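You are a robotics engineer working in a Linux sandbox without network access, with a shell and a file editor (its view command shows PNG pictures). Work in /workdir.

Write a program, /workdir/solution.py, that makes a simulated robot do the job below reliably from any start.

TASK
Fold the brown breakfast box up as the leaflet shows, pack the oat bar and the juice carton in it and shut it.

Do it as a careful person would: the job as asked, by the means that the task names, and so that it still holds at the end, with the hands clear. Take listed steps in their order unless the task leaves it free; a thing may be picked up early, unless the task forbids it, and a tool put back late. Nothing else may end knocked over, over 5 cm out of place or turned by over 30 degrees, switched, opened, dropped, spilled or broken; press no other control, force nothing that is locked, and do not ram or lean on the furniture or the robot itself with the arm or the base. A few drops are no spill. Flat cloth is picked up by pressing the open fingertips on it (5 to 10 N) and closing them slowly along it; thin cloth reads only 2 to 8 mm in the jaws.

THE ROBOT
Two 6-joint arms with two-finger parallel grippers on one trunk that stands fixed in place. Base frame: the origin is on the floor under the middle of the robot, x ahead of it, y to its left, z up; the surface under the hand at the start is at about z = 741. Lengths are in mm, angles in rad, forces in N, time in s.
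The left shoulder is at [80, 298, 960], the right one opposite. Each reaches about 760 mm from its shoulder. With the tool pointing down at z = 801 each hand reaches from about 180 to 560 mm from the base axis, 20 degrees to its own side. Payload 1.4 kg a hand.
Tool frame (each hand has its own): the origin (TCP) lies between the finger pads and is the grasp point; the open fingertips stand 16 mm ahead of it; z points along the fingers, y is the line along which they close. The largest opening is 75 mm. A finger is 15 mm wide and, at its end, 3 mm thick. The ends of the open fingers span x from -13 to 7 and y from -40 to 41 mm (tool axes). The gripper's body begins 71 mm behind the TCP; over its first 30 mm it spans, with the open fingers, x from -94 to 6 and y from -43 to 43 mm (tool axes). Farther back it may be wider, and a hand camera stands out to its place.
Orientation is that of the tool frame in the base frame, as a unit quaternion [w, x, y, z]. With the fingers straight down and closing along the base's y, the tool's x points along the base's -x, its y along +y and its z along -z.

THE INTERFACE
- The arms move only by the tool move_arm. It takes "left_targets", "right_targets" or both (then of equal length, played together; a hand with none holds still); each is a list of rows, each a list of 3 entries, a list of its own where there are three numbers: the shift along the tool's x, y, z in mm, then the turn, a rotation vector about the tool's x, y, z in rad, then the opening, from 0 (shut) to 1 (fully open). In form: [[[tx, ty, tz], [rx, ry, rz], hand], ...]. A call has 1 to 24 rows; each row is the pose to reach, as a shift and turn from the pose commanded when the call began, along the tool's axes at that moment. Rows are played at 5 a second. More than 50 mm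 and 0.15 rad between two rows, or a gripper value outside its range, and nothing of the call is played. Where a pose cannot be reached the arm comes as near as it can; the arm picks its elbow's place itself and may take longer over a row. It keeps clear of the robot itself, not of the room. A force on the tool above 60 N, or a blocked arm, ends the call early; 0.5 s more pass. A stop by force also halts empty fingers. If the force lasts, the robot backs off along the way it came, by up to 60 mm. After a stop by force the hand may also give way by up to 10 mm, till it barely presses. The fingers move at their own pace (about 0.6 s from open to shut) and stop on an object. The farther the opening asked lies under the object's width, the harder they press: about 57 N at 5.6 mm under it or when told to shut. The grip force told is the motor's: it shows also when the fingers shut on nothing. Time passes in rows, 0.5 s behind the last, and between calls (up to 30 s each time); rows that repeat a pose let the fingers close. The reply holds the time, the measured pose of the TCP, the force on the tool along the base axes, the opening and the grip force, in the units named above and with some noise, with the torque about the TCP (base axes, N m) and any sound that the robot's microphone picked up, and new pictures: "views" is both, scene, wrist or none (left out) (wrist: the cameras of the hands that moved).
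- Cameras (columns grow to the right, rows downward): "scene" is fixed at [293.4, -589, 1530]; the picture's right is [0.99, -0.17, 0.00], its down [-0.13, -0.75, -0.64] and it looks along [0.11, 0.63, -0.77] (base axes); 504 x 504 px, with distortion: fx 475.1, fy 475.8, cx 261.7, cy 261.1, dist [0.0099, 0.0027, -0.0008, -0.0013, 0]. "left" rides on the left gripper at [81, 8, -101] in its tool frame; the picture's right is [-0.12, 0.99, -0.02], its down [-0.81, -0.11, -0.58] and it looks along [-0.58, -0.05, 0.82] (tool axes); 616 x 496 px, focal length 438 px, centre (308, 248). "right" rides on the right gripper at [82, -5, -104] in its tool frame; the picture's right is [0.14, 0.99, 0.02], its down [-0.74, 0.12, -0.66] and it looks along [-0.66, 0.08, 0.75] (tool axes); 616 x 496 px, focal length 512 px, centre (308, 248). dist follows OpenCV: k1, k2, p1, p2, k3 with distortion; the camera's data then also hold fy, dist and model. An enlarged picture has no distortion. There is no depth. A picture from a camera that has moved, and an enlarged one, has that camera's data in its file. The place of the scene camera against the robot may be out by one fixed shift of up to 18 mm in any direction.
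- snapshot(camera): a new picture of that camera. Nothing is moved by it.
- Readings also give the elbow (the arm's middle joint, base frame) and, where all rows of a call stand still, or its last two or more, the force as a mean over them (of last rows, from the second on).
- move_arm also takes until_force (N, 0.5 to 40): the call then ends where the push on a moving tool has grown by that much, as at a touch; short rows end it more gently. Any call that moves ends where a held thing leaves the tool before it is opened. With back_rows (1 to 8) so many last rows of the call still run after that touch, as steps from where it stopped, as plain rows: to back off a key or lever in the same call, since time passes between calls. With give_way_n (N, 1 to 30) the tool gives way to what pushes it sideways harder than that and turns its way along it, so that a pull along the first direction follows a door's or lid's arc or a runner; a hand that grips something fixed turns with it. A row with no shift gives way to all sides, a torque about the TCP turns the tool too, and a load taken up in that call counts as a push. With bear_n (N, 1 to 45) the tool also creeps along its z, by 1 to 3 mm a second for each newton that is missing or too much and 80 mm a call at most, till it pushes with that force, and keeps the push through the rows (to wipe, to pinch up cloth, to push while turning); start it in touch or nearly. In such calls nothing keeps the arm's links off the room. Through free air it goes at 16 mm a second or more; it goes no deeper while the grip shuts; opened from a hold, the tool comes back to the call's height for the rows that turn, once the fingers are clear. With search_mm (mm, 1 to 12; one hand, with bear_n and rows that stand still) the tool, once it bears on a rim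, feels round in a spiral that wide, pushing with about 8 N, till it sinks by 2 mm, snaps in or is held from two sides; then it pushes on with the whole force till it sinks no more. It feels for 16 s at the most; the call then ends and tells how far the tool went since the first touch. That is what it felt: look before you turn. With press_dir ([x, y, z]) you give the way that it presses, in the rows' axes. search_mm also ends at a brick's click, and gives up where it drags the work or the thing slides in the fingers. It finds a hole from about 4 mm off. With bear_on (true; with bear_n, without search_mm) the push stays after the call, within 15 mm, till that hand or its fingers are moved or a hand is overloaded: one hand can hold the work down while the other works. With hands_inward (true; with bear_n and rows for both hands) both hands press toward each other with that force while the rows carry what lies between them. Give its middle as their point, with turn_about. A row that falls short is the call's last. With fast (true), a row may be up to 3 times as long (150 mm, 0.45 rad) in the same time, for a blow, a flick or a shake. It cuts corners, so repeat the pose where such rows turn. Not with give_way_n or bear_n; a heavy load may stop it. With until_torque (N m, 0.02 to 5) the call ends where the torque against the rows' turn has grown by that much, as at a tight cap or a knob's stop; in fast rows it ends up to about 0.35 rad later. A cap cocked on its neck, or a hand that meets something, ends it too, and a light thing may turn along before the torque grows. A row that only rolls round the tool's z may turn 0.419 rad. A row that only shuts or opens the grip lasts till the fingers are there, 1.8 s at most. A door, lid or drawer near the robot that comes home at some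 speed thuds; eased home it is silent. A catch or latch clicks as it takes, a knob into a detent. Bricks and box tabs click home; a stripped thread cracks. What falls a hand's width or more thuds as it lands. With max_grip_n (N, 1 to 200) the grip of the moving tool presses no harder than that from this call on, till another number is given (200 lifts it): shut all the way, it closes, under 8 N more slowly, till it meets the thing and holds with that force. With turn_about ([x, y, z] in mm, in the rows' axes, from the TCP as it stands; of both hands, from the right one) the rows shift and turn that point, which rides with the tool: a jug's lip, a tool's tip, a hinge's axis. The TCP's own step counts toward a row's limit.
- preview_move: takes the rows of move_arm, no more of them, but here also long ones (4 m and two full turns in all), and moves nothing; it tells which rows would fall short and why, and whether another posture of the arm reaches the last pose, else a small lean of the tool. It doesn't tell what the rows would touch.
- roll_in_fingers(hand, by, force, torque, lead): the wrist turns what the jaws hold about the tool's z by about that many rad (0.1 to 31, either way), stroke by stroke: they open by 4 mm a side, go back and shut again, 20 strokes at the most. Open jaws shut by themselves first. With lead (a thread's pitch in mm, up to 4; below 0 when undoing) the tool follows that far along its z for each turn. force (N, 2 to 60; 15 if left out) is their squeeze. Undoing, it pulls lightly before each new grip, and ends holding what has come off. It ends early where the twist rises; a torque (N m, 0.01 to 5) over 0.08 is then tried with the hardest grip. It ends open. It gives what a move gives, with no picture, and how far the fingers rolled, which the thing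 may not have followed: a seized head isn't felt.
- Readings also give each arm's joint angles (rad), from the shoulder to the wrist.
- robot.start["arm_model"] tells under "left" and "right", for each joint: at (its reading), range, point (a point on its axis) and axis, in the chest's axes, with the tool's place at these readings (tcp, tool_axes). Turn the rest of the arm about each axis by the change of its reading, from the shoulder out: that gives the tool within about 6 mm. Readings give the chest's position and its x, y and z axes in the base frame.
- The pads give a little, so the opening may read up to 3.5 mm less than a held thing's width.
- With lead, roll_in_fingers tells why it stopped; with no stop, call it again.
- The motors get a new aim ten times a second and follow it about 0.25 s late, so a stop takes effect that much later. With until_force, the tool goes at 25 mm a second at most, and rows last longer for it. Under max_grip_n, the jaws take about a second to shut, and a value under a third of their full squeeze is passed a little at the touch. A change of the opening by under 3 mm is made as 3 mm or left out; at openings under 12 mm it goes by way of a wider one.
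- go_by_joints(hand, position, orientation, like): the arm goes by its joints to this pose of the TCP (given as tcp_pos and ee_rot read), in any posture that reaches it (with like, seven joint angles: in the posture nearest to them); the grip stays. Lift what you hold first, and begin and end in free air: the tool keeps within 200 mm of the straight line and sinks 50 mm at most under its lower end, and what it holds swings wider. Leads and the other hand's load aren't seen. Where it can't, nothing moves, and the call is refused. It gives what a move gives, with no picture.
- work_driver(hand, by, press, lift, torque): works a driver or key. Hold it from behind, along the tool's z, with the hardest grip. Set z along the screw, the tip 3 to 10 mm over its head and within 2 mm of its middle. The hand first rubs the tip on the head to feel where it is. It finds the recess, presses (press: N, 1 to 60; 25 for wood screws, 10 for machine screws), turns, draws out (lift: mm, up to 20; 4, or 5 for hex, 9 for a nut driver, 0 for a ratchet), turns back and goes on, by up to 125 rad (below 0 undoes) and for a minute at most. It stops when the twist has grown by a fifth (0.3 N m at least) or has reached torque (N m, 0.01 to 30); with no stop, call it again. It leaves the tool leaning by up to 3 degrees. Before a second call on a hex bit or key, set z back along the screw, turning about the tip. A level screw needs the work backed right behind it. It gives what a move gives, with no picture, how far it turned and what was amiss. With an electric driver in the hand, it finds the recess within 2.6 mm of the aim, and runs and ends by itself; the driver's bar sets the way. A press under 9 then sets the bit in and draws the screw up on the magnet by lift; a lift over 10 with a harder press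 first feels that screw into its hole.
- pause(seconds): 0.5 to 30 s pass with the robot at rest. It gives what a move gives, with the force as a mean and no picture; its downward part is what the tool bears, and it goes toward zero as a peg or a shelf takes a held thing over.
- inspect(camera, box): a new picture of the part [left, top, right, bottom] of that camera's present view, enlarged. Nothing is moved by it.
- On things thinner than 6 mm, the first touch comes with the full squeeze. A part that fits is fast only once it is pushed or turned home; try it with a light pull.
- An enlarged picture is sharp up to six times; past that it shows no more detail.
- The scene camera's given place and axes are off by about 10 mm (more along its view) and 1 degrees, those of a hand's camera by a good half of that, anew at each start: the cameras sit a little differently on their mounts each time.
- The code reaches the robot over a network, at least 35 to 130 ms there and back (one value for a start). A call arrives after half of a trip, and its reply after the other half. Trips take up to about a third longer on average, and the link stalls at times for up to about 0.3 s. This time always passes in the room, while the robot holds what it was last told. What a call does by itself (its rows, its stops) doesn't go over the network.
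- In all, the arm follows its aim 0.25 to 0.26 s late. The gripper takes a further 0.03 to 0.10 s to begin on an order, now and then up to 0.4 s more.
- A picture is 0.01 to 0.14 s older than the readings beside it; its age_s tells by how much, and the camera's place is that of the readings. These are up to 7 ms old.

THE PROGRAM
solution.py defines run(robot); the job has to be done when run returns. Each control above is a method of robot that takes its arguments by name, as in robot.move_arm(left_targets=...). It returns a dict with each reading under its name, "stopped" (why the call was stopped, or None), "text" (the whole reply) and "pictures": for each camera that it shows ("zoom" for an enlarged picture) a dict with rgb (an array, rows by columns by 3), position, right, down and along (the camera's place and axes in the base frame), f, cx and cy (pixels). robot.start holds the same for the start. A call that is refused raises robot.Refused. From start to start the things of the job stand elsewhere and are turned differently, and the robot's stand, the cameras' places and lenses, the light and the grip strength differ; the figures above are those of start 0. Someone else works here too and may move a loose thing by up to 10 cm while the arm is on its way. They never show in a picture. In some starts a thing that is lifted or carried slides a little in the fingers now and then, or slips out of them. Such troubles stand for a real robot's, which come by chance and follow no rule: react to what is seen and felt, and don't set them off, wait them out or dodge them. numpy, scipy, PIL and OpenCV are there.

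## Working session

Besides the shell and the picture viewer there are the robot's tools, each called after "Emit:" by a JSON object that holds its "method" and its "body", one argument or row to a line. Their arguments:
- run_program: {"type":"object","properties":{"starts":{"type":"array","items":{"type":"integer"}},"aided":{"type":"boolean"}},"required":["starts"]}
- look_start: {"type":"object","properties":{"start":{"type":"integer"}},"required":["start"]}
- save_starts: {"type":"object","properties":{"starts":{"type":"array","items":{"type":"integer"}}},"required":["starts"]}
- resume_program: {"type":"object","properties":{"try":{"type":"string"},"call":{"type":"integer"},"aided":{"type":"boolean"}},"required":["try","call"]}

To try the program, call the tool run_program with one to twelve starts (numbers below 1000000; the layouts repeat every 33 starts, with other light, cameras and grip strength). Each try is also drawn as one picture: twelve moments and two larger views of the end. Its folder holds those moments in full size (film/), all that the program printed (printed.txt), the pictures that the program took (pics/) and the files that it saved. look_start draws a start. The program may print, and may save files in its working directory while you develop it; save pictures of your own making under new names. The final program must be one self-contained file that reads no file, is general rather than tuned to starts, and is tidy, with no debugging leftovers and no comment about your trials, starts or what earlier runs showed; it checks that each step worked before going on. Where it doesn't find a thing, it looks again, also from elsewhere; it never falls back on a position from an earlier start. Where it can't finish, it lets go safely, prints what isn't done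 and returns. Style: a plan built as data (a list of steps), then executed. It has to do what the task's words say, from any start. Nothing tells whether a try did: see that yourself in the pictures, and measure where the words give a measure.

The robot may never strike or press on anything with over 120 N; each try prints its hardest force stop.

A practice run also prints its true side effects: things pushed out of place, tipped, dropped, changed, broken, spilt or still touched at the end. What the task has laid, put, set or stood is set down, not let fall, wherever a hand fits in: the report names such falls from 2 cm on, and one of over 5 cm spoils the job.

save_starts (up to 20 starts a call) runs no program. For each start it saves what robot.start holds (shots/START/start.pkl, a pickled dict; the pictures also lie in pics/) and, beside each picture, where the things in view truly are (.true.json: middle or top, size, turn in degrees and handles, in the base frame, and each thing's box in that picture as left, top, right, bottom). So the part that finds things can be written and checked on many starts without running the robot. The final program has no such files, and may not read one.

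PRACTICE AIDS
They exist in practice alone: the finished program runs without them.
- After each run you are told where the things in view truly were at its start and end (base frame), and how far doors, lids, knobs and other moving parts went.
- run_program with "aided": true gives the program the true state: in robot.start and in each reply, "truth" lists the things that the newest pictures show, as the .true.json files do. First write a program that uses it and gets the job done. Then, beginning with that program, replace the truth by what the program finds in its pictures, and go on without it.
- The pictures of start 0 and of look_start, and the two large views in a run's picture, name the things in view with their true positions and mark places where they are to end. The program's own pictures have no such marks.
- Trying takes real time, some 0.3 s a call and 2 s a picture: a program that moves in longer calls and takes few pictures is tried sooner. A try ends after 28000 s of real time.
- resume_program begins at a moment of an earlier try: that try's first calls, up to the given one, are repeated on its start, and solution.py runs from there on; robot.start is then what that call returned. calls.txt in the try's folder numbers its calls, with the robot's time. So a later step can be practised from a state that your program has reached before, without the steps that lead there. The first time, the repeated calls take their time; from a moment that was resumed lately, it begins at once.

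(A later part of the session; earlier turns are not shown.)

View /workdir/w/m.png

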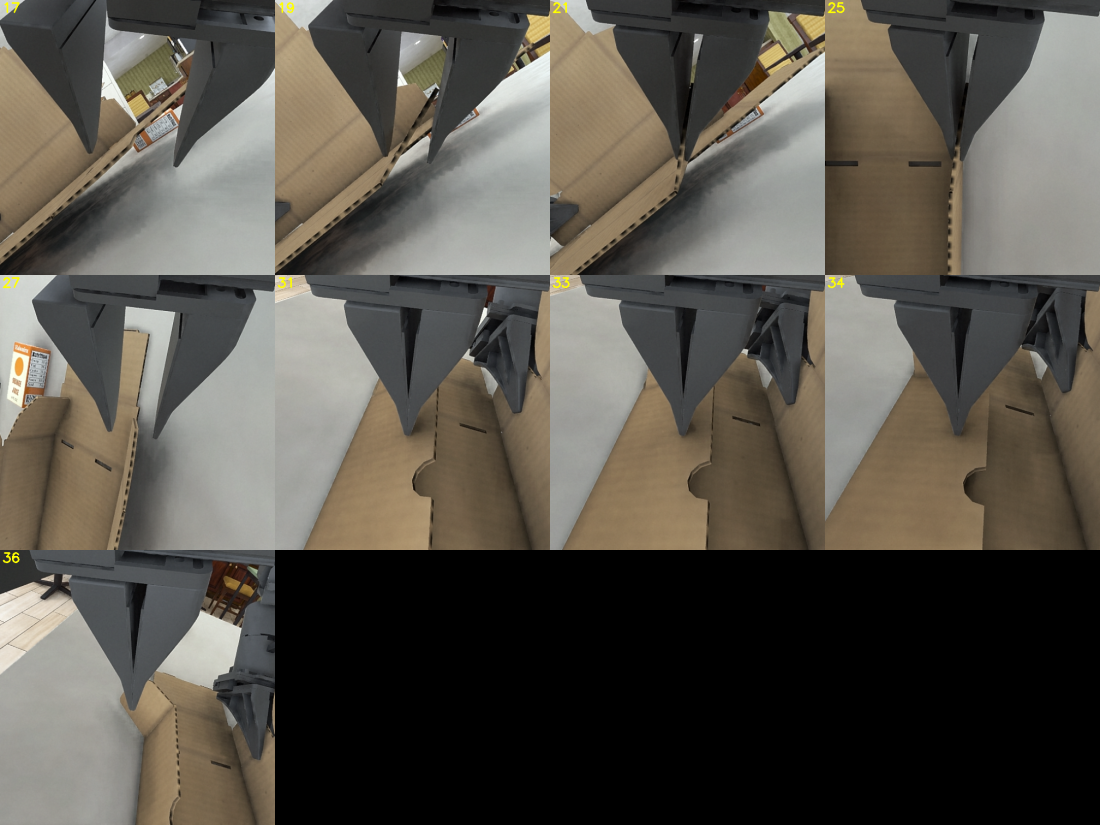

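```bash
cd /workdir; ls; ls w; wc -l w/*.py; cat w/base0.py
```

```text
dry.sh
pics
runs
shots
solution.py
start0
w
base0.py
blank.png
cal6.pkl
cal6b.pkl
cal6c.pkl
cat.py
e_back.py
kin0.py
lab.py
m.png
mont.py
mosaic.py
opt.py
sph.pkl
t1.py
t2.py
t3.py
t4.py
t5.py
t6.py
t7.py
t8.py
top.py
vis0.py
   65 w/base0.py
   14 w/cat.py
   21 w/e_back.py
   14 w/kin0.py
  479 w/lab.py
    5 w/mont.py
   29 w/mosaic.py
   27 w/opt.py
   10 w/t1.py
   45 w/t2.py
   17 w/t3.py
   16 w/t4.py
   26 w/t5.py
   38 w/t6.py
   43 w/t7.py
   12 w/t8.py
   17 w/top.py
   68 w/vis0.py
  946 total
import numpy as np, pickle, os, time
from scipy.spatial.transform import Rotation as Rot
np.set_printoptions(suppress=True,precision=1,linewidth=200)
def pose(p,R):
    T=np.eye(4);T[:3,:3]=R;T[:3,3]=p;return T
def rv(v): return Rot.from_rotvec(v).as_matrix()
def Rz(d): return rv([0,0,np.radians(d)])
def Ry(d): return rv([0,np.radians(d),0])
def Rx(d): return rv([np.radians(d),0,0])
def logR(R): return Rot.from_matrix(R).as_rotvec()
DOWN=np.diag([-1.,1,-1])
def read(r,h):
    q=r[h+'_ee_rot'];return pose(r[h+'_tcp_pos'],Rot.from_quat([*q[1:],q[0]]).as_matrix())
def mix(A,B,t):
    return pose(A[:3,3]*(1-t)+B[:3,3]*t,A[:3,:3]@rv(t*logR(A[:3,:3].T@B[:3,:3])))
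class Bot:
    def __init__(s,robot):
        s.r=robot;s.last=robot.start;s.cmd={h:read(robot.start,h) for h in('left','right')};s.op={'left':1.,'right':1.};s.log=[]
    def go(s,left=None,right=None,step=40,rstep=.14,op=None,hold=0,**kw):
        g={h:T for h,T in(('left',left),('right',right)) if T is not None}
        n=max(1,*[int(np.ceil(max(np.linalg.norm(T[:3,3]-s.cmd[h][:3,3])/step,np.linalg.norm(logR(s.cmd[h][:3,:3].T@T[:3,:3]))/rstep))) for h,T in g.items()])
        P={h:[mix(s.cmd[h],T,min(1,(i+1)/n)) for i in range(n+hold)] for h,T in g.items()}
        views=kw.pop('views',None)
        m=min(margin(h,T) for h in P for T in P[h])
        if m<.05:print('UNREACHABLE',m,[T[:3,3] for T in g.values()]);return None
        for k in range(0,n+hold,24):
            a={}
            for h in g:
                if op is not None:s.op[h]=op
                I=np.linalg.inv(s.cmd[h]);a[h+'_targets']=[[(I@T)[:3,3].tolist(),logR((I@T)[:3,:3]).tolist(),s.op[h]] for T in P[h][k:k+24]]
                s.cmd[h]=P[h][k:k+24][-1]
            if views and k+24>=n+hold:a['views']=views
            s.last=r=s.r.move_arm(**a,**kw)
            if r['stopped']:print('STOP',r['stopped']);break
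        for h in g:
            M=read(r,h);print(h,'cmd',s.cmd[h][:3,3],'err',M[:3,3]-s.cmd[h][:3,3],np.degrees(logR(M[:3,:3]@s.cmd[h][:3,:3].T)),'F',r[h+'_ft_force'],r[h+'_moment'],r[h+'_opening'],r[h+'_joint angles'])
        s.log.append((dict(s.cmd),r))
        return r
SIDE={'left':1,'right':-1}
LO=np.array([-2.583,-1.536,.035,-1.536,.035,-2.059]);HI=np.array([3.019,2.059,3.054,1.536,3.107,2.059])
def frames(h,q):
    s=SIDE[h];T=np.eye(4);F=[]
    for p,w in (([60,300*s,960],[0,0,-s*q[0]]),([20,0,0],[0,q[1],0]),([0,0,264],[0,q[2]-np.pi/2,0]),([245,0,60],[0,q[3]-np.pi/2,0]),([0,0,-74],[s*(q[4]-np.pi/2),0,0]),([0,0,0],[0,0,s*q[5]])):
        T=T@pose(p,rv(w));F.append(T)
    F.append(T@pose([-44,0,-166.3],DOWN));return F
def fk(h,q): return frames(h,q)[-1]
def ik(h,T):
    s=SIDE[h];R=T[:3,:3]@DOWN;W=T[:3,3]-R@[-44,0,-166.3]-[60,300*s,960]
    a=np.arctan2(W[1],W[0]);M=rv([0,0,-a])@R
    tilt=-np.arcsin(M[1,2]);pitch=np.arctan2(M[0,2],M[2,2]);roll=np.arctan2(M[1,0],M[1,1])
    r=np.hypot(W[0],W[1])-20+74*np.sin(pitch);z=W[2]+74*np.cos(pitch)
    L1,L2=264,np.hypot(245,60);c=(r*r+z*z-L1*L1-L2*L2)/(2*L1*L2)
    if abs(c)>1:return None
    e=np.arccos(c);q1=np.arctan2(r,z)-np.arctan2(L2*np.sin(e),L1+L2*c);q2=e+np.arctan2(60,245)
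    return np.array([-s*a,q1,q2,pitch+np.pi-q1-q2,np.pi/2+s*tilt,s*roll])
def margin(h,T):
    q=ik(h,T)
    return -9 if q is None else min((q-LO).min(),(HI-q).min())
def joints(r,h): return np.delete(r[h+'_joint angles'],2)

def zoom(robot,P,half,p=None):
    p=p or robot.start['pictures']['scene'];d=np.array(P)-p['position'];z=d@p['along']
    u=d@p['right']/z*p['f']+p['cx'];v=d@p['down']/z*p['f']+p['cy']
    u=np.clip(u,half,504-half);v=np.clip(v,half,504-half)
    return robot.inspect(camera='scene',box=[int(u-half),int(v-half),int(u+half),int(v+half)])
```

```bash
cd /workdir; cat w/vis0.py; cat w/t6.py
```

```text
import cv2
from scipy.optimize import least_squares
from scipy.ndimage import map_coordinates
HALF=[(0,-124.3),(5.5,-125.8),(9.4,-130),(10.8,-135.3),(105,-135.3),(105,-133.2),(142,-130.6),(167,-117.5),(167,-73.8),(163,-70),(105,-70),(105,-66.8),(113,-67.8),(177.4,-67.8),(177.4,-63.6),(250.3,-60.6),(250.3,-48.6),(253.3,-46),(253.3,-24),(250.3,-21.7),(250.3,21.7),(253.3,24),(253.3,46),(250.3,48.6),(250.3,60.6),(177.4,63.6),(177.4,67.8),(113,67.8),(105,66.8),(105,70),(163,70),(167,73.8),(167,117.5),(142,130.6),(105,133.2),(105,135.8),(97,135.8),(97,138.6),(107,139.8),(116.5,144.2),(125,150.5),(137,163.3),(148.5,179),(156.8,194),(156.8,237.3),(97.5,259),(97.5,265.3),(92.3,265.3),(92.3,306),(90.8,314),(86,322),(78.5,326.7),(69.5,328.4)]
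OUT=np.array(HALF+[(-x,y) for x,y in HALF[::-1]][:-1])
SLOTS=[np.array([(99.2,21),(103.8,21),(103.8,49),(99.2,49)])*(a,b) for a in(1,-1) for b in(1,-1)]
def field():
    m=np.zeros((2800,2800),'uint8')
    f=lambda P:np.round((P+(350,250))*4*16).astype('int32')
    cv2.fillPoly(m,[f(OUT)],1,shift=4);cv2.fillPoly(m,[f(s) for s in SLOTS],0,shift=4)
    return cv2.GaussianBlur((cv2.distanceTransform(1-m,2,0)-cv2.distanceTransform(m,2,0))/4,(0,0),1)
SDF=field()
def cam(p): return pose(p['position'],Rot.from_matrix(np.array([p['right'],p['down'],p['along']]).T).as_matrix())
def edges(p):
    im=cv2.GaussianBlur(p['rgb'].astype('f'),(0,0),.8)
    b=(im[...,0]-im[...,2]);thr=np.median(b[b>25])*.5
    card=(b>thr)&(im[...,0]>im[...,1])
    dark=cv2.morphologyEx(((im.max(-1)<100)&~card).astype('uint8'),cv2.MORPH_OPEN,np.ones((9,9)))
    dark=cv2.dilate(dark,np.ones((21,21)))
    c=card.astype('int8');pts=[]
    for ax in(0,1):
        v,u=np.nonzero(np.diff(c,axis=ax));ok=dark[v,u]==0;pts.append(np.c_[u+.5*ax,v+.5*(1-ax)][ok])
    return np.vstack(pts)
def fitcam(p,B):
    e=edges(p);C=np.linalg.inv(B)@cam(p);d=np.c_[(e+.5-(p['cx'],p['cy']))/p['f'],np.ones(len(e))]
    def res(x):
        T=C@pose(x[3:],rv(x[:3]/200));D=d@T[:3,:3].T;t=(3-T[2,3])/np.minimum(D[:,2],-.05);P=T[:2,3]+D[:,:2]*t[:,None]
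        return map_coordinates(SDF,((P+(350,250))*4).T[::-1],order=1,mode='nearest')/t*p['f']
    x=np.zeros(6)
    for sc,w in((20,3),(8,1),(3,.1),(1,.01)):
        def f(x):
            r=res(x);return np.r_[r/np.sqrt(1+(r/sc)**2),w*x[3:],w*.2*x[:3]]
        x=least_squares(f,x,diff_step=None,method='trf',x_scale=1,jac=lambda x:np.array([(f(x+.05*k)-f(x-.05*k))/.1 for k in np.eye(6)]).T,max_nfev=30).x
    r=res(x);return B@C@pose(x[3:],rv(x[:3]/200)),np.mean(abs(r)<1.5),len(r)
def samples(P,step,closed=True):
    pts=[];tan=[]
    for a,b in zip(P,np.roll(P,-1,0)) if closed else [P]:
        a=np.array(a,float);b=np.array(b,float);L=np.linalg.norm(b-a)
        if L<4:continue
        n=max(1,int(L/step))
        for t in (np.arange(n)+.5)/n: pts.append(a+(b-a)*t);tan.append((b-a)/L)
    return np.array(pts),np.array(tan)
E=[samples(OUT,3)]
for s_ in SLOTS:
    if cv2.contourArea(s_.astype('f'),True)>0:s_=s_[::-1]
    E.append(samples(s_,2))
EP=np.vstack([e[0] for e in E]);ET=np.vstack([e[1] for e in E])
CR=[((-90,y),(90,y)) for y in(-66.5,66.5,135.8,265.3)]+[((s*x,a),(s*x,b)) for s in(1,-1) for x,a,b in((108.3,-15,15),(105,75,128),(105,-128,-75),(96.8,145,255))]
C=[samples(c,6,False) for c in CR];CP=np.vstack([e[0] for e in C]);CT=np.vstack([e[1] for e in C])
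def proj(p,T,P):
    Q=(P-T[:3,3])@T[:3,:3];z=np.maximum(Q[:,2:],1);return Q[:,:2]/z*p['f']+(p['cx']-.5,p['cy']-.5)
def refine(p,T,B):
    im=cv2.GaussianBlur(p['rgb'].astype('f'),(0,0),.6);b=im[...,0]-im[...,2];g=cv2.GaussianBlur(im[...,0],(0,0),2.5)
    dark=cv2.dilate(cv2.morphologyEx(((im.max(-1)<100)&(b<15)).astype('uint8'),cv2.MORPH_OPEN,np.ones((13,13))),np.ones((25,25)))
    T=np.linalg.inv(B)@T;P=np.c_[np.vstack([EP,CP]),np.full(len(EP)+len(CP),3.)];Tn=np.c_[np.vstack([ET,CT]),np.zeros(len(P))];isE=np.arange(len(P))<len(EP)
    for rad in(12,6,3,3):
        uv=proj(p,T,P);t=proj(p,T,P+Tn)-uv;t/=np.linalg.norm(t,axis=1)[:,None]+1e-9;n=np.c_[-t[:,1],t[:,0]]
        o=np.arange(-rad-2,rad+2.01,.5);S=uv[:,None]+n[:,None]*o[None,:,None]
        ok=(S.min(1)>1).all(1)&(S.max(1)<(614,494)).all(1)
        ok&=map_coordinates(dark,[S[...,1],S[...,0]],order=0).max(1)==0
        pr=sum(map_coordinates(b,[S[...,1]+k*t[:,1:],S[...,0]+k*t[:,:1]],order=1) for k in(-1,0,1))/3
        pg=map_coordinates(g,[S[...,1],S[...,0]],order=3)
        sc=np.where(isE[:,None],pr[:,:-4]-pr[:,4:],-pg[:,2:-2]);k=sc.argmax(1);ok&=(k>0)&(k<sc.shape[1]-1);k=k.clip(1,sc.shape[1]-2);i=np.arange(len(k))
        ok&=~isE|(sc[i,k]>12)
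        d=o[2:-2][k]+.25*(sc[i,k-1]-sc[i,k+1])/(sc[i,k-1]-2*sc[i,k]+sc[i,k+1]-1e-6);tgt=uv+n*d[:,None];w=np.where(isE,1,.4)
        f=lambda x:(((proj(p,T@pose(x[3:],rv(x[:3]/200)),P)-tgt)*n).sum(1)*w)[ok]
        r=least_squares(f,np.zeros(6),loss='cauchy',f_scale=rad/6);T=T@pose(r.x[3:],rv(r.x[:3]/200))
    return B@T,np.median(abs(r.fun)),ok.sum(),np.linalg.cholesky(r.jac.T@r.jac).T
__name__='x'
exec(open('/workdir/w/t5.py').read())
s,log,n=pickle.load(open('/workdir/runs/005_start6/log.pkl','rb'))
from scipy.optimize import least_squares
for h,rng in (('left',range(2,35)),('right',range(61,112))):
    def data(x):
        E=[];S=[];G=[]
        for i in rng:
            X=pose(x[:3],rv(x[3:]/1e3));c=X@log[i][0][h];cp=X@log[i-1][0][h];q=ik(h,c)
            if q is None:E.append(np.zeros(6));S.append(np.zeros(6));G.append(np.zeros(6));continue
            dq=q-ik(h,mix(cp,c,.8));dq2=q-ik(h,mix(cp,c,.98))
            E.append(ik(h,read(log[i][1],h))-q);S.append(np.sign(dq)*(abs(dq)>.05)*(dq*dq2>0)*(q[2]>.7));G.append(grav(h,q))
        return np.array(E)*1e3,np.array(S),np.array(G)
    def res(x,pr=0):
        E,S,G=data(x);out=[]
        for j in range(6):
            ok=S0[:,j]!=0;A=np.c_[-S0[:,j],-S0[:,j]*abs(G[:,j]),G[:,j]][ok];k=np.linalg.lstsq(A,E[ok,j],rcond=1e-4)[0];r=A@k-E[ok,j];out.append(r)
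            if pr:print(h,j,ok.sum(),k,r.std().round(1),G[:,j].min().round(1),G[:,j].max().round(1))
        return np.concatenate(out)
    X=[read(log[i][1],h)@np.linalg.inv(log[i][0][h]) for i in rng];x=np.mean([np.r_[T[:3,3],logR(T[:3,:3])*1e3] for T in X],0)
    S0=data(x)[1];r=least_squares(res,x,diff_step=1e-3,loss='soft_l1');print(r.x);res(r.x,1)
for h in SIDE:
  D=[o for o in O if o[0]==h];Q=np.array([ik(h,o[1]) for o in D]);G=np.array([grav(h,q) for q in Q])
  ft=dict(off=Q*0+1,grav=G,dq=np.clip(np.array([o[5] for o in D])/.01,-1,1)*(abs(G)<.3),sg=np.tanh(G/.2),lin=Q-Q.mean(0))
  for names,base in((['off','dq','grav'],1),(['off','dq','grav','sg'],1),(['off','dq','grav','sg','lin'],1)):
    def errs(x):
        out=[]
        for i,o in enumerate(D):
            c=np.array([60,300*SIDE[h],900]);R=rv(x[:3]/1e3)
            T=pose(c-R@c+x[3:6],R)@fk(h,Q[i]+sum(x[12+6*k:18+6*k]*ft[n][i] for k,n in enumerate(names))/1e3)@np.linalg.inv(o[1])@o[2]@pose(x[9:12],rv(x[6:9]/1e3))
            E=np.linalg.inv(o[3])@T;out.append(np.r_[logR(E[:3,:3])*200,(E@[0,0,150,1])[:3]-[0,0,150]])
        return np.array(out)
    sg=np.array([30 if base else .01]*6+[10]*6+[60]*6+[10]*6*(len(names)-1));x=sg*0;w=np.ones((len(D),1))
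    for it in range(3):
        e=errs(x);J=np.stack([(errs(x+k)-e)*w for k in np.eye(len(x))],-1)
        x=x-np.linalg.lstsq(np.vstack([J.reshape(-1,len(x)),np.diag(1/sg)]),np.r_[(e*w).ravel(),x/sg],rcond=None)[0]
        w=(abs(errs(x)).max(1)<4)[:,None]
    print(h,names,w.sum(),np.sqrt(((errs(x)*w)**2).mean(0)));print('      ',x.round(1).reshape(-1,6).tolist())
```

```bash
cd /workdir; sed -n 1,250p w/lab.py
```

```text
exec(open('/workdir/w/base0.py').read())
import glob,cv2
TIP=pose([0.5,0,14],np.eye(3));inv=np.linalg.inv
def jaxes(h,F):return [-SIDE[h]*F[0][:3,2],F[1][:3,1],F[2][:3,1],F[3][:3,1],SIDE[h]*F[4][:3,0],SIDE[h]*F[5][:3,2]]
def grav(h,q):
    F=frames(h,q);ms=[(1,F[1]@[0,0,132,1],1.5),(2,F[2]@[122,0,50,1],1),(3,F[3]@[0,0,-50,1],.5),(4,F[4]@[0,0,-35,1],.4),(5,F[5]@[0,0,-75,1],.7)]
    ax=jaxes(h,F)
    return np.array([sum(np.cross(p[:3]-F[j][:3,3],[0,0,-9.81e-3*m])@ax[j] for k,p,m in ms if k>=j) for j in range(6)])
def jac(h,q):
    F=frames(h,q);p=(F[-1]@TIP)[:3,3];return np.array([np.cross(a,p-F[j][:3,3]) for j,a in enumerate(jaxes(h,F))]).T/1e3
KP=np.array([80,80,80,10,10,10.]);F0=np.array([5,7.6,6.4,20,19,20])/1e3;F1=np.array([0,2.15,2.15,10,12,0])/1e3
FLEX=np.array([0,.7,-1.5,15,15,0])/1e3;PLAY=np.array([2.5,0,0,5,3.5,6.3])/1e3
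CAL6={'left':[0.3,-14.3,-0.3,16.8,-1.5,-5.9,-4.2,-1.7,-1.1,-0.3,-0.6,-4.3,7.7,-1.4,5.8,75.1,29.9,2.1],'right':[-1.0,-17.9,0.1,10.4,0.8,-2.8,5.8,-3.0,-4.0,-1.4,-0.9,0.5,0.6,3.9,14.6,29.1,-8.3,-34.6]}
def ori(az,ld=0,lean=0):
    return rv(np.radians(lean)*np.array([-np.sin(np.radians(ld)),np.cos(np.radians(ld)),0]))@Rz(az+180)@DOWN
class Arm:
    def __init__(s,h,r):
        s.h=h;s.cal=np.array(CAL6[h]);s.q=ik(h,read(r,h));s.cmd=s.q.copy();s.des=s.q.copy();s.dir=np.zeros(6);s.op=75.;s.force=np.zeros(3);s.goal=s.tip(s.q);s.trim=np.zeros(6)
    def base(s):
        c=np.array([60,300*SIDE[s.h],900]);R=rv(s.cal[:3]/1e3);return pose(c-R@c+s.cal[3:6],R)
    def tip(s,q): return s.base()@fk(s.h,q+s.cal[12:]/1e3+FLEX*grav(s.h,q))@TIP
    def solve(s,T):
        q=ik(s.h,inv(s.base())@T@inv(TIP))
        if q is None:raise RuntimeError(f'unreachable {s.h} {T[:3,3]}')
        q=q-s.cal[12:]/1e3;q=q-FLEX*grav(s.h,q)
        if min((q-LO).min(),(HI-q).min())<.06:raise RuntimeError(f'limit {s.h} {T[:3,3]} {q}')
        return q
class Lab:
    def __init__(s,robot):
        s.r=robot;s.last=robot.start;s.n=0;s.pics=[]
        if robot.start.get('time_s',1)>0:
            key=s.key(robot.start)
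            best=min(((abs(k[0]-key[0])*3+abs(np.subtract(k[1:],key[1:])).sum(),f,v) for f in sorted(glob.glob('/workdir/runs/*/state.pkl'))[::-1][:40] for k,v in pickle.load(open(f,'rb')).items()),key=lambda e:e[0])
            s.restore(best[2]);print('resumed',best[:2])
        else:
            s.a={h:Arm(h,robot.start) for h in SIDE};s.B=None;s.truth(robot.start,0)
        s.states={}
    def key(s,r): return (r['time_s'],tuple(r['left_tcp_pos']),tuple(r['right_tcp_pos']))
    def restore(s,d):
        arms,s.B=pickle.loads(d);s.a={}
        for h in SIDE:s.a[h]=Arm.__new__(Arm);s.a[h].__dict__.update(arms[h])
    def note(s,r):
        s.last=r;s.n+=1
        for h in SIDE:s.a[h].q=ik(h,read(r,h))
        t=[l for l in r['text'].split('\n') if not l.startswith(('left_','right_','chest','time_s')) and 'joints allow' not in l]
        if t or r['stopped']:print('   !!',s.n,t,r['stopped'])
        s.states[s.key(r)]=pickle.dumps(({h:a.__dict__ for h,a in s.a.items()},s.B));pickle.dump(s.states,open('state.pkl','wb'))
    def truth(s,r,pr=1,upd=0):
        out=[];T={t['name'][20:]:t for t in r.get('truth',[]) if t['name'].startswith('brown')}
        if '' in T:
            t=T[''];Q=[(complex(*p),complex(*T[n]['pivot'][:2])) for n,p in(('front wall',(0,-66.5)),('back wall',(0,66.5)),('left outer wall',(-108.3,0)),('right outer wall',(108.3,0))) if n in T]+[(0,complex(*t['centre'][:2]))]
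            a,c=np.array(Q).T;z=((c-c.mean())*np.conj(a-a.mean())).sum()+3300*np.exp(1j*np.radians(t['yaw']));z/=abs(z);o=c.mean()-z*a.mean()
            B=pose([o.real,o.imag,t['centre'][2]-1.5],Rz(np.degrees(np.angle(z))))
            if s.B is None:s.B=B
            D=inv(s.B)@B;out.append(f" box {D[:3,3]} {np.degrees(logR(D[:3,:3])[2]):.1f} t{t['tilt']}")
            if upd:B[2,3]=s.B[2,3];s.B=B
        s.ang=getattr(s,'ang',{})
        for n,t in T.items():
            if 'now' in t:
                k=''.join(w[0] for w in n.split())
                if abs(t['now']-s.ang.get(k,0))>1.5:out.append(k+f"={t['now']:.0f}");s.ang[k]=t['now']
        if pr:print('   #',s.n,' '.join(sorted(out)))
    def sync(s,h,T):
        a=s.a[h];q=a.solve(T);M=fk(h,q);Q=Rot.from_matrix(M[:3,:3]).as_quat()
        r=s.r.go_by_joints(hand=h,position=M[:3,3].tolist(),orientation=[Q[3],*Q[:3]]);a.cmd=q.copy();a.des=q.copy();a.goal=T;a.dir*=0;s.note(r)
    def P(s,p,*o): return s.B@pose(p,ori(*o) if np.ndim(o[0])==0 else o[0])
    def go(s,L=None,R=None,v=150,w=.6,pr=1,hold=0,**kw):
        """L,R: list of waypoints (pose, opening mm, force in box axes)"""
        g={h:([W] if not isinstance(W,list) else W) for h,W in(('left',L),('right',R)) if W is not None}
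        rows={h:[] for h in g}
        for i in range(max(map(len,g.values()))):
            seg={}
            for h in g:
                a=s.a[h];W=g[h][min(i,len(g[h])-1)];W=W if isinstance(W,tuple) else (W,)
                seg[h]=(a.goal,a.op,a.force,a.goal if W[0] is None else W[0],a.op if len(W)<2 or W[1] is None else W[1],np.zeros(3) if len(W)<3 else s.B[:3,:3]@W[2])
            n=int(np.ceil(max(1,*[max(np.linalg.norm(e[3][:3,3]-e[0][:3,3])/v,np.linalg.norm(logR(e[0][:3,:3].T@e[3][:3,:3]))/w,np.linalg.norm(e[5]-e[2])/20)*5 for e in seg.values()])))
            for k in range(1,n+1):
                new={}
                for h,e in seg.items():
                    a=s.a[h];t=k/n;a.goal=mix(e[0],e[3],t);a.op=e[4];a.force=e[2]*(1-t)+e[5]*t
                    q=a.solve(a.goal);a.dir=np.clip(a.dir+(q-a.des)/.002,-1,1);a.des=q;tau=jac(h,q).T@a.force
                    new[h]=q+a.dir*(F0+F1*abs(grav(h,q)-tau))+tau/KP+a.trim
                prev={h:rows[h][-1][0] if rows[h] else s.a[h].cmd for h in g};D=[inv(fk(h,prev[h]))@fk(h,new[h]) for h in g]
                m=int(np.ceil(max(1,*[max(np.linalg.norm(d[:3,3])/48,np.linalg.norm(logR(d[:3,:3]))/.145) for d in D])))
                for h in g:rows[h]+=[(prev[h]+(new[h]-prev[h])*(j+1)/m,s.a[h].op) for j in range(m)]
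        for h in g:rows[h]+=rows[h][-1:]*hold
        s.play(rows,**kw)
        if pr:
            for h in g:s.show(h)
    def play(s,rows,**kw):
        for k in range(0,len(next(iter(rows.values()))),24):
            args={}
            for h in rows:
                a=s.a[h];I=inv(fk(h,a.cmd));D=[(I@fk(h,q),o) for q,o in rows[h][k:k+24]]
                args[h+'_targets']=[[T[:3,3].tolist(),logR(T[:3,:3]).tolist(),o/75] for T,o in D];a.cmd=rows[h][k:k+24][-1][0]
            s.note(s.r.move_arm(**args,**kw))
    def show(s,h):
        a=s.a[h];T=a.tip(a.q);I=inv(s.B);f=np.linalg.lstsq((jac(h,a.q)/KP/(F0+F1*abs(grav(h,a.q)))).T,(a.cmd-a.q)/(F0+F1*abs(grav(h,a.q)))-a.dir,rcond=None)[0]
        print(s.n,h[0],(I@a.goal)[:3,3],'err',I[:3,:3]@(T[:3,3]-a.goal[:3,3]),'f',I[:3,:3]@f,'op',s.last[h+'_opening'])
    def settle(s,h,n=2):
        a=s.a[h]
        for i in range(n):
            e=a.des-a.q
            if np.linalg.norm(jac(h,a.q)@e)<.0008:break
            big=abs(e)>np.array([1,1,1,2,2,6])*1.2e-3;same=np.sign(e)*a.dir>.9;fr=F0+F1*abs(grav(h,a.q))
            c=np.where(big,np.where(same,a.cmd+e,a.des+np.sign(e)*fr),a.cmd);a.dir=np.where(big,np.sign(e),a.dir)
            s.play({h:[((a.cmd+c)/2,a.op),(c,a.op)]})
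        s.show(h)
    def look(s,p=(0,0,30),half=70,cam=None,upd=0):
        if cam: r=s.r.snapshot(camera=cam);im=cv2.resize(r['pictures'][cam]['rgb'][::-1,::-1][:,60:-60],(504,504))
        else:
            if not hasattr(s,'sc'):s.sc=s.r.snapshot(camera='scene')['pictures']['scene'];s.n+=1
            r=zoom(s.r,(s.B@np.r_[p,1])[:3],half,s.sc);im=r['pictures']['zoom']['rgb'].copy()
        return s.add(r,im,upd)
    def add(s,r,im,upd=0):
        s.n+=1;s.truth(r,upd=upd);cv2.putText(im,str(s.n),(4,22),0,.8,(255,255,0),2);s.pics.append(im)
        c=3 if len(s.pics)<7 else 4 if len(s.pics)<17 else 5
        P=s.pics+[im*0]*(-len(s.pics)%c);M=np.vstack([np.hstack(P[i:i+c]) for i in range(0,len(P),c)]);f=min(1,1100/M.shape[1])
        cv2.imwrite('/workdir/w/m.png',cv2.resize(M[...,::-1],None,fx=f,fy=f,interpolation=cv2.INTER_AREA));return r
def sin(d):return np.sin(np.radians(d))
def cos(d):return np.cos(np.radians(d))
def wz(b,h,y,half=50):
    if not hasattr(b,'wc'):b.wc={}
    if h not in b.wc:
        p=b.r.snapshot(camera=h)['pictures'][h];b.n+=1
        b.wc[h]=(inv(pose(p['position'],np.array([p['right'],p['down'],p['along']]).T))@fk(h,b.a[h].q),p['f'])
    M,f=b.wc[h];Q=M@[3,y,10,1];u,v=Q[:2]/Q[2]*f+(308,248)
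    r=b.r.inspect(camera=h,box=[int(u-half),int(v-half*.8),int(u+half),int(v+half*.8)]);b.add(r,cv2.resize(r['pictures']['zoom']['rgb'][::-1,::-1][:,60:-60],(504,504)))

def drag(b,h,G,f=4):
    k=h[0].upper();o=(-90,0,0);go=lambda W,**kw:b.go(**{k:W},pr=0,**kw)
    for i in range(4):
        D=inv(b.B)@G;d=np.linalg.norm(D[:2,3])
        if d<12 and abs(logR(D[:3,:3])[2])<.04:break
        p=np.array([0,60,0.]);u=D[:3,3]/d
        go([(b.P(p+[0,0,40],*o),75),b.P(p+[0,0,8],*o)]);go((b.P(p+[0,0,3],*o),75,[0,0,-f]),v=30)
        b.B=mix(b.B,G,1.7);go([(None,75,u*1.5+[0,0,-f]),(b.P(p+[0,0,3],*o),75,u*2+[0,0,-f]),(None,75),b.P(p+[0,0,40],*o)],v=60)
        b.B=G;b.look(cam=h,upd=1);b.pics=[]
def finger(b,p,R,side,op):return b.P(p,R)@pose([0,-side*op/2,0],np.eye(3))
def flick(b,h,E,nd,H,A,push=5,op=50,lean=10,back=0):
    """E edge point, nd azimuth of outward normal, H hinge foot point"""
    k=h[0].upper();go=lambda W,**kw:b.go(**{k:W},pr=0,**kw);a=b.a[h]
    n=np.array([cos(nd),sin(nd),0]);E=np.r_[E,0.];H=np.r_[H,0.]
    az=max((nd+90,nd-90),key=lambda z:cos(z-(-45 if h=='right' else -135)));R=Rx(back)@ori(az,nd,lean);side=np.sign(R[:,1]@n)
    F=lambda p:finger(b,p,R,side,op);tip=lambda:(inv(b.B)@a.tip(a.q)@[0,side*op/2,0,1])[:3]
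    ax=np.cross(E-H,[0,0,1]);ax/=np.linalg.norm(ax);M=lambda t:rv(ax*np.radians(t));Z=np.array([0,0,1.])
    go([(F(E+5*n+40*Z),op),F(E+5*n+15*Z)]);go(F(E+5*n+6*Z),v=30);t=[tip()]
    go([(F(E+4*n),op,-1.5*Z),(F(E),op,-push*n-2.5*Z),(None,op,-push*n-1*Z),(None,op,-push*n),(None,op,-push*n+1*Z)],v=30);t.append(tip())
    go([(F(H+M(t)@(E-H)),op,M(t)@(-push*n+Z)) for t in np.linspace(0,A,6)[1:]],v=60);t.append(tip())
    print('flick',h,E,[np.array([(p-E)@n,p[2]]) for p in t]);b.look(cam=h)
    p=H+M(A)@(E-H);go([F(p+15*n),F(E+10*n+(p[2]+15)*Z)]);b.look(cam=h,upd=1)
def hold(b,h,p,o,f=22,op=75):
    dz=op/2*abs(ori(*o)[2,1]);b.go(**{h[0].upper():[(b.P([*p,30+dz],*o),op),b.P([*p,8+dz],*o),b.P([*p,3+dz],*o),(None,op,[0,0,-4]),(None,op,[0,0,-f])]})
def up(b,h,dz=30):
    T=b.a[h].goal.copy();T[2,3]+=dz;b.go(**{h[0].upper():[(None,),T]},pr=0)
SPH=np.array([(1,0,0,z,44) for z in(130,200,264)]+[(2,x,0,60,r) for x,r in((30,36),(80,35),(125,35),(165,35),(205,42),(248,48))]+[(3,44,0,-36,37),(3,71,0,-76,38),(4,5,0,0,37),(6,-43,0,-145,33),(6,-44,0,-110,32)]+[(6,x,y,-88,15) for x in(-82,-8) for y in(-30,30)]+[(6,x,0,z,r) for x,z,r in((25,-108,9),(45,-110,8),(65,-114,8),(90,-118,17))]+[(6,x,y*s,z,r) for s in(-1,1) for x,y,z,r in((0,1,8,5),(-3,2,-5,6),(-10,4,-22,10),(-3,10,-52,12),(-40,8,-50,12),(-82,12,-65,10))],float)
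def balls(h,q,op):
    S=SPH.copy();S[-12:,2]+=np.repeat([-op/2,op/2],6);return np.einsum('kij,kj->ki',np.array(frames(h,q))[S[:,0].astype(int),:3],np.c_[S[:,1:4],np.ones(len(S))])
def clear(Q):
    a,b=[balls(h,*Q[h]) for h in SIDE];r=SPH[:,4];d=np.linalg.norm(a[:,None]-b,axis=-1)-r-r[:,None]
    p=np.array([a,b])[:,6:];e=np.hypot(np.maximum(p[...,0]-158,0),np.maximum(abs(p[...,2]-830)-45,0))-r[6:]
    return d.min(),e.min(),np.unravel_index(d.argmin(),d.shape)
_play=Lab.play
def play(s,rows,**kw):
    n=len(next(iter(rows.values())));C=[clear({h:rows[h][i] if h in rows else (s.a[h].cmd,s.a[h].op) for h in SIDE}) for i in range(n)]+[clear({h:(s.a[h].des,s.a[h].op) for h in SIDE})]
    c=min(C);e=min(c[1] for c in C)
    if c[0]<15 or e<15:print(f'   CLEAR {s.n+1} arm {c[0]:.0f} {[int(i) for i in c[2]]} body {e:.0f}')
    _play(s,rows,**kw)
Lab.play=play
class Dry:
    def __init__(s,run=None,call=None):
        global Lab
        s.start=dict(pickle.load(open('/workdir/shots/6/start.pkl','rb')),time_s=0)
        init=Lab.__init__
        def ini(b,r):
            init(b,r);b.B=pose([404.9,51.2,732.5],Rz(-86.3))
            if run:
                t=float(open(f'/workdir/runs/{run}_start6/calls.txt').read().split('\n')[call-1].split()[1])
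                b.restore(min(pickle.load(open(f'/workdir/runs/{run}_start6/state.pkl','rb')).items(),key=lambda e:abs(e[0][0]-t))[1])
        def note(b,r):
            b.n+=1
            for a in b.a.values():a.q=a.des
        def look(b,*a,**k):b.n+=1
        Lab.__init__=ini;Lab.note=note;Lab.look=look;Lab.show=lambda *a:0
    def __getattr__(s,k):return lambda **kw:None
def ear_lift(b,h,sx,sy,A,beta,E=45,az=-90,to=None):
    k=h[0].upper();go=lambda W,**kw:b.go(**{k:W},**kw);y=sy*103
    R=ori(az,90-90*sx,90-E)@Ry(beta);side=np.sign(R[0,1]*sx);F=lambda p,op:(finger(b,p,R,side,op),op)
    pt=lambda r,a,d=1.5:[sx*(105+r*cos(a)+d*sin(a)),y,1.5+r*sin(a)-d*cos(a)]
    go([F([sx*185,y,35],36),F([sx*180,y,7],36),F([sx*148,y,7],36),F(pt(42,25),36),F(pt(38,E),30),F(pt(16,E),20),F(pt(16,E),12)],v=80,pr=0)
    T=pose(pt(16,E,0),R);go((b.B@T,0),hold=3,max_grip_n=200)
    w='b' if sy>0 else 'f';e=h[0]+w+'e';ang=lambda a:{w+'w':a,e:E if sy>0 else np.interp(a,[30,90],[E,15])};G=inv(folded(ang(0))[e])@T;M=lambda a:b.B@folded(ang(a))[e]@G
    o='left' if h=='right' else 'right';up(b,o);b.go(**{o[0].upper():b.P([-240*sx,-30,80],-90,0,0)},pr=0)
    S=A if sy>0 else 30
    go([M(a) for a in np.linspace(0,S,7)[1:]]);b.look(cam=h)
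    b.B=pose([*to[:2],b.B[2,3]],Rz(to[2]));go([M(a) for a in np.linspace(S,A,5)],v=60);b.expect(**ang(A));chk(b,h);b.look(cam=h)
    Z=A*.55-(12 if sy>0 else 5);go([M(a) for a in np.linspace(A,Z,5)[1:]],pr=0);b.expect(**ang(Z))
    go([(None,25),(None,25),M(Z)@pose([0,0,-70],np.eye(3))],v=80,pr=0);b.look(cam=h,upd=1)
def _panels():
    rect=lambda a,b,c,d:[(a,c),(b,c),(b,d),(a,d)]
    sym=lambda P:P+[(-x,y) for x,y in P[::-1]]
    D={'base':(None,0,0,rect(-108.3,108.3,-66.5,66.5)),
       'fw':('base',(0,-1),66.5,sym([(105,-66.5),(105,-135.3),(10.8,-135.3),(9.4,-130),(5.5,-125.8)])),
       'bw':('base',(0,1),66.5,rect(-105,105,66.5,135.8)),'l':('bw',(0,1),135.8,rect(-97,97,135.8,265.3)),
       'tf':('l',(0,1),265.3,sym([(92.3,265.3),(92.3,306),(90.8,314),(86,322),(78.5,326.7),(69.5,328.4)]))}
    for k,s in(('l',-1),('r',1)):
        m=lambda P,t=1:[(s*x,t*y) for x,y in P];ear=[(105,70),(163,70),(167,73.8),(167,117.5),(142,130.6),(105,133.2)]
        D[k+'fe']=('fw',(s,0),105,m(ear,-1));D[k+'be']=('bw',(s,0),105,m(ear))
        D[k+'ow']=('base',(s,0),108.3,m(rect(108.3,177.4,-67.8,67.8)));D[k+'wt']=(k+'ow',(s,0),177.4,m(rect(177.4,184.1,-63.6,63.6)))
        D[k+'iw']=(k+'wt',(s,0),184.1,m([(184.1,-63.3),(250.3,-60.6),(250.3,60.6),(184.1,63.3)]))
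        D[k+'lw']=('l',(s,0),96.8,m([(97,138.6),(107,139.8),(116.5,144.2),(125,150.5),(137,163.3),(148.5,179),(156.8,194),(156.8,237.3),(97,259)]))
    return D
PANELS=_panels()
def folded(ang):
    F={}
    for k,(par,o,d,_) in PANELS.items():
        if par is None:F[k]=np.eye(4);continue
        o=np.r_[o,0.];c=o*d+[0,0,1.5];R=rv(np.cross(o,[0,0,1])*np.radians(ang.get(k,0)));F[k]=F[par]@pose(c-R@c,R)
    return F
def polydist(P,Q):
    Q=np.array(Q,float);E=np.roll(Q,-1,0)-Q;D=P[:,None]-Q;t=((D*E).sum(-1)/(E*E).sum(-1)).clip(0,1);d=np.linalg.norm(D-t[...,None]*E,axis=-1).min(1)
    c=((D[...,1]<0)!=(D[...,1]<E[:,1]))&(D[...,0]<E[:,0]*D[...,1]/np.where(E[:,1]==0,1,E[:,1]));return np.where(c.sum(1)%2,0,d)
FING=np.array([(x,t/2,14-s,t/2) for s in(1.5,4,7,10,14,18,23,28,34,41,49,58,68,78) for t in[np.interp(s,[0,15,35,65],[3,5.5,12,23])] for w in[np.interp(s,[0,15,35,80],[11,15,27,90])] for x in np.linspace(6-t/2,6-w+t/2,4)])
BODY=np.array([(x,y,-82,11) for x in np.linspace(-83,-5,6) for y in np.linspace(-32,32,5)])
def gaps(b,h,q,op):
    a=b.a[h];I=inv(b.B);T=I@a.tip(q)@inv(TIP);S=np.vstack([FING*[1,s,1,1]+[0,s*op/2,0,0] for s in(1,-1)]+[BODY])
    P=np.vstack([S[:,:3]@T[:3,:3].T+T[:3,3],balls(h,q,op)[:-12]@I[:3,:3].T+I[:3,3]]);r=np.r_[S[:,3],SPH[:-12,4]]
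    nm=[f'f{14-z:.0f}' for z in FING[:,2]]*2+['body']*len(BODY)+['cam' if s[0]==6 and s[1]>20 else f'L{s[0]:.0f}' for s in SPH[:-12]]
    d=P[:,2]-r;out={'table':(d.min(),nm[d.argmin()])}
    for k,F in folded(b.ang).items():
        Q=(P-F[:3,3])@F[:3,:3];d=np.hypot(polydist(Q[:,:2],PANELS[k][3]),Q[:,2]-1.5)-1.5-r;out[k]=(d.min(),nm[d.argmin()])
    return out
_play2=Lab.play
def play2(s,rows,**kw):
    if isinstance(s.r,Dry):
        for h in rows:
            R=[(s.a[h].cmd,rows[h][0][1])]+rows[h];R=[(p[0]+(q[0]-p[0])*t,q[1]) for p,q in zip(R,R[1:]) for t in(.33,.67,1)]
            G=[gaps(s,h,*w) for w in R];o=[]
            for k in G[0]:
                i=np.argmin([g[k][0] for g in G]);d,n=G[i][k]
                if d<10:o.append(f'{k}:{d:.0f}{n}@{(i+1)/len(G):.1f}')
            if o:print('  gap',s.n+1,h[0],*o)
    _play2(s,rows,**kw)
Lab.play=play2
def expect(b,**k):
    if isinstance(b.r,Dry):b.ang.update(k)
Lab.expect=expect;Lab.ang={}
_dinit=Dry.__init__
def dinit(s,*a):
    _dinit(s,*a);KP[:]=1e9;F0[:]=1e-9;F1[:]=0
```

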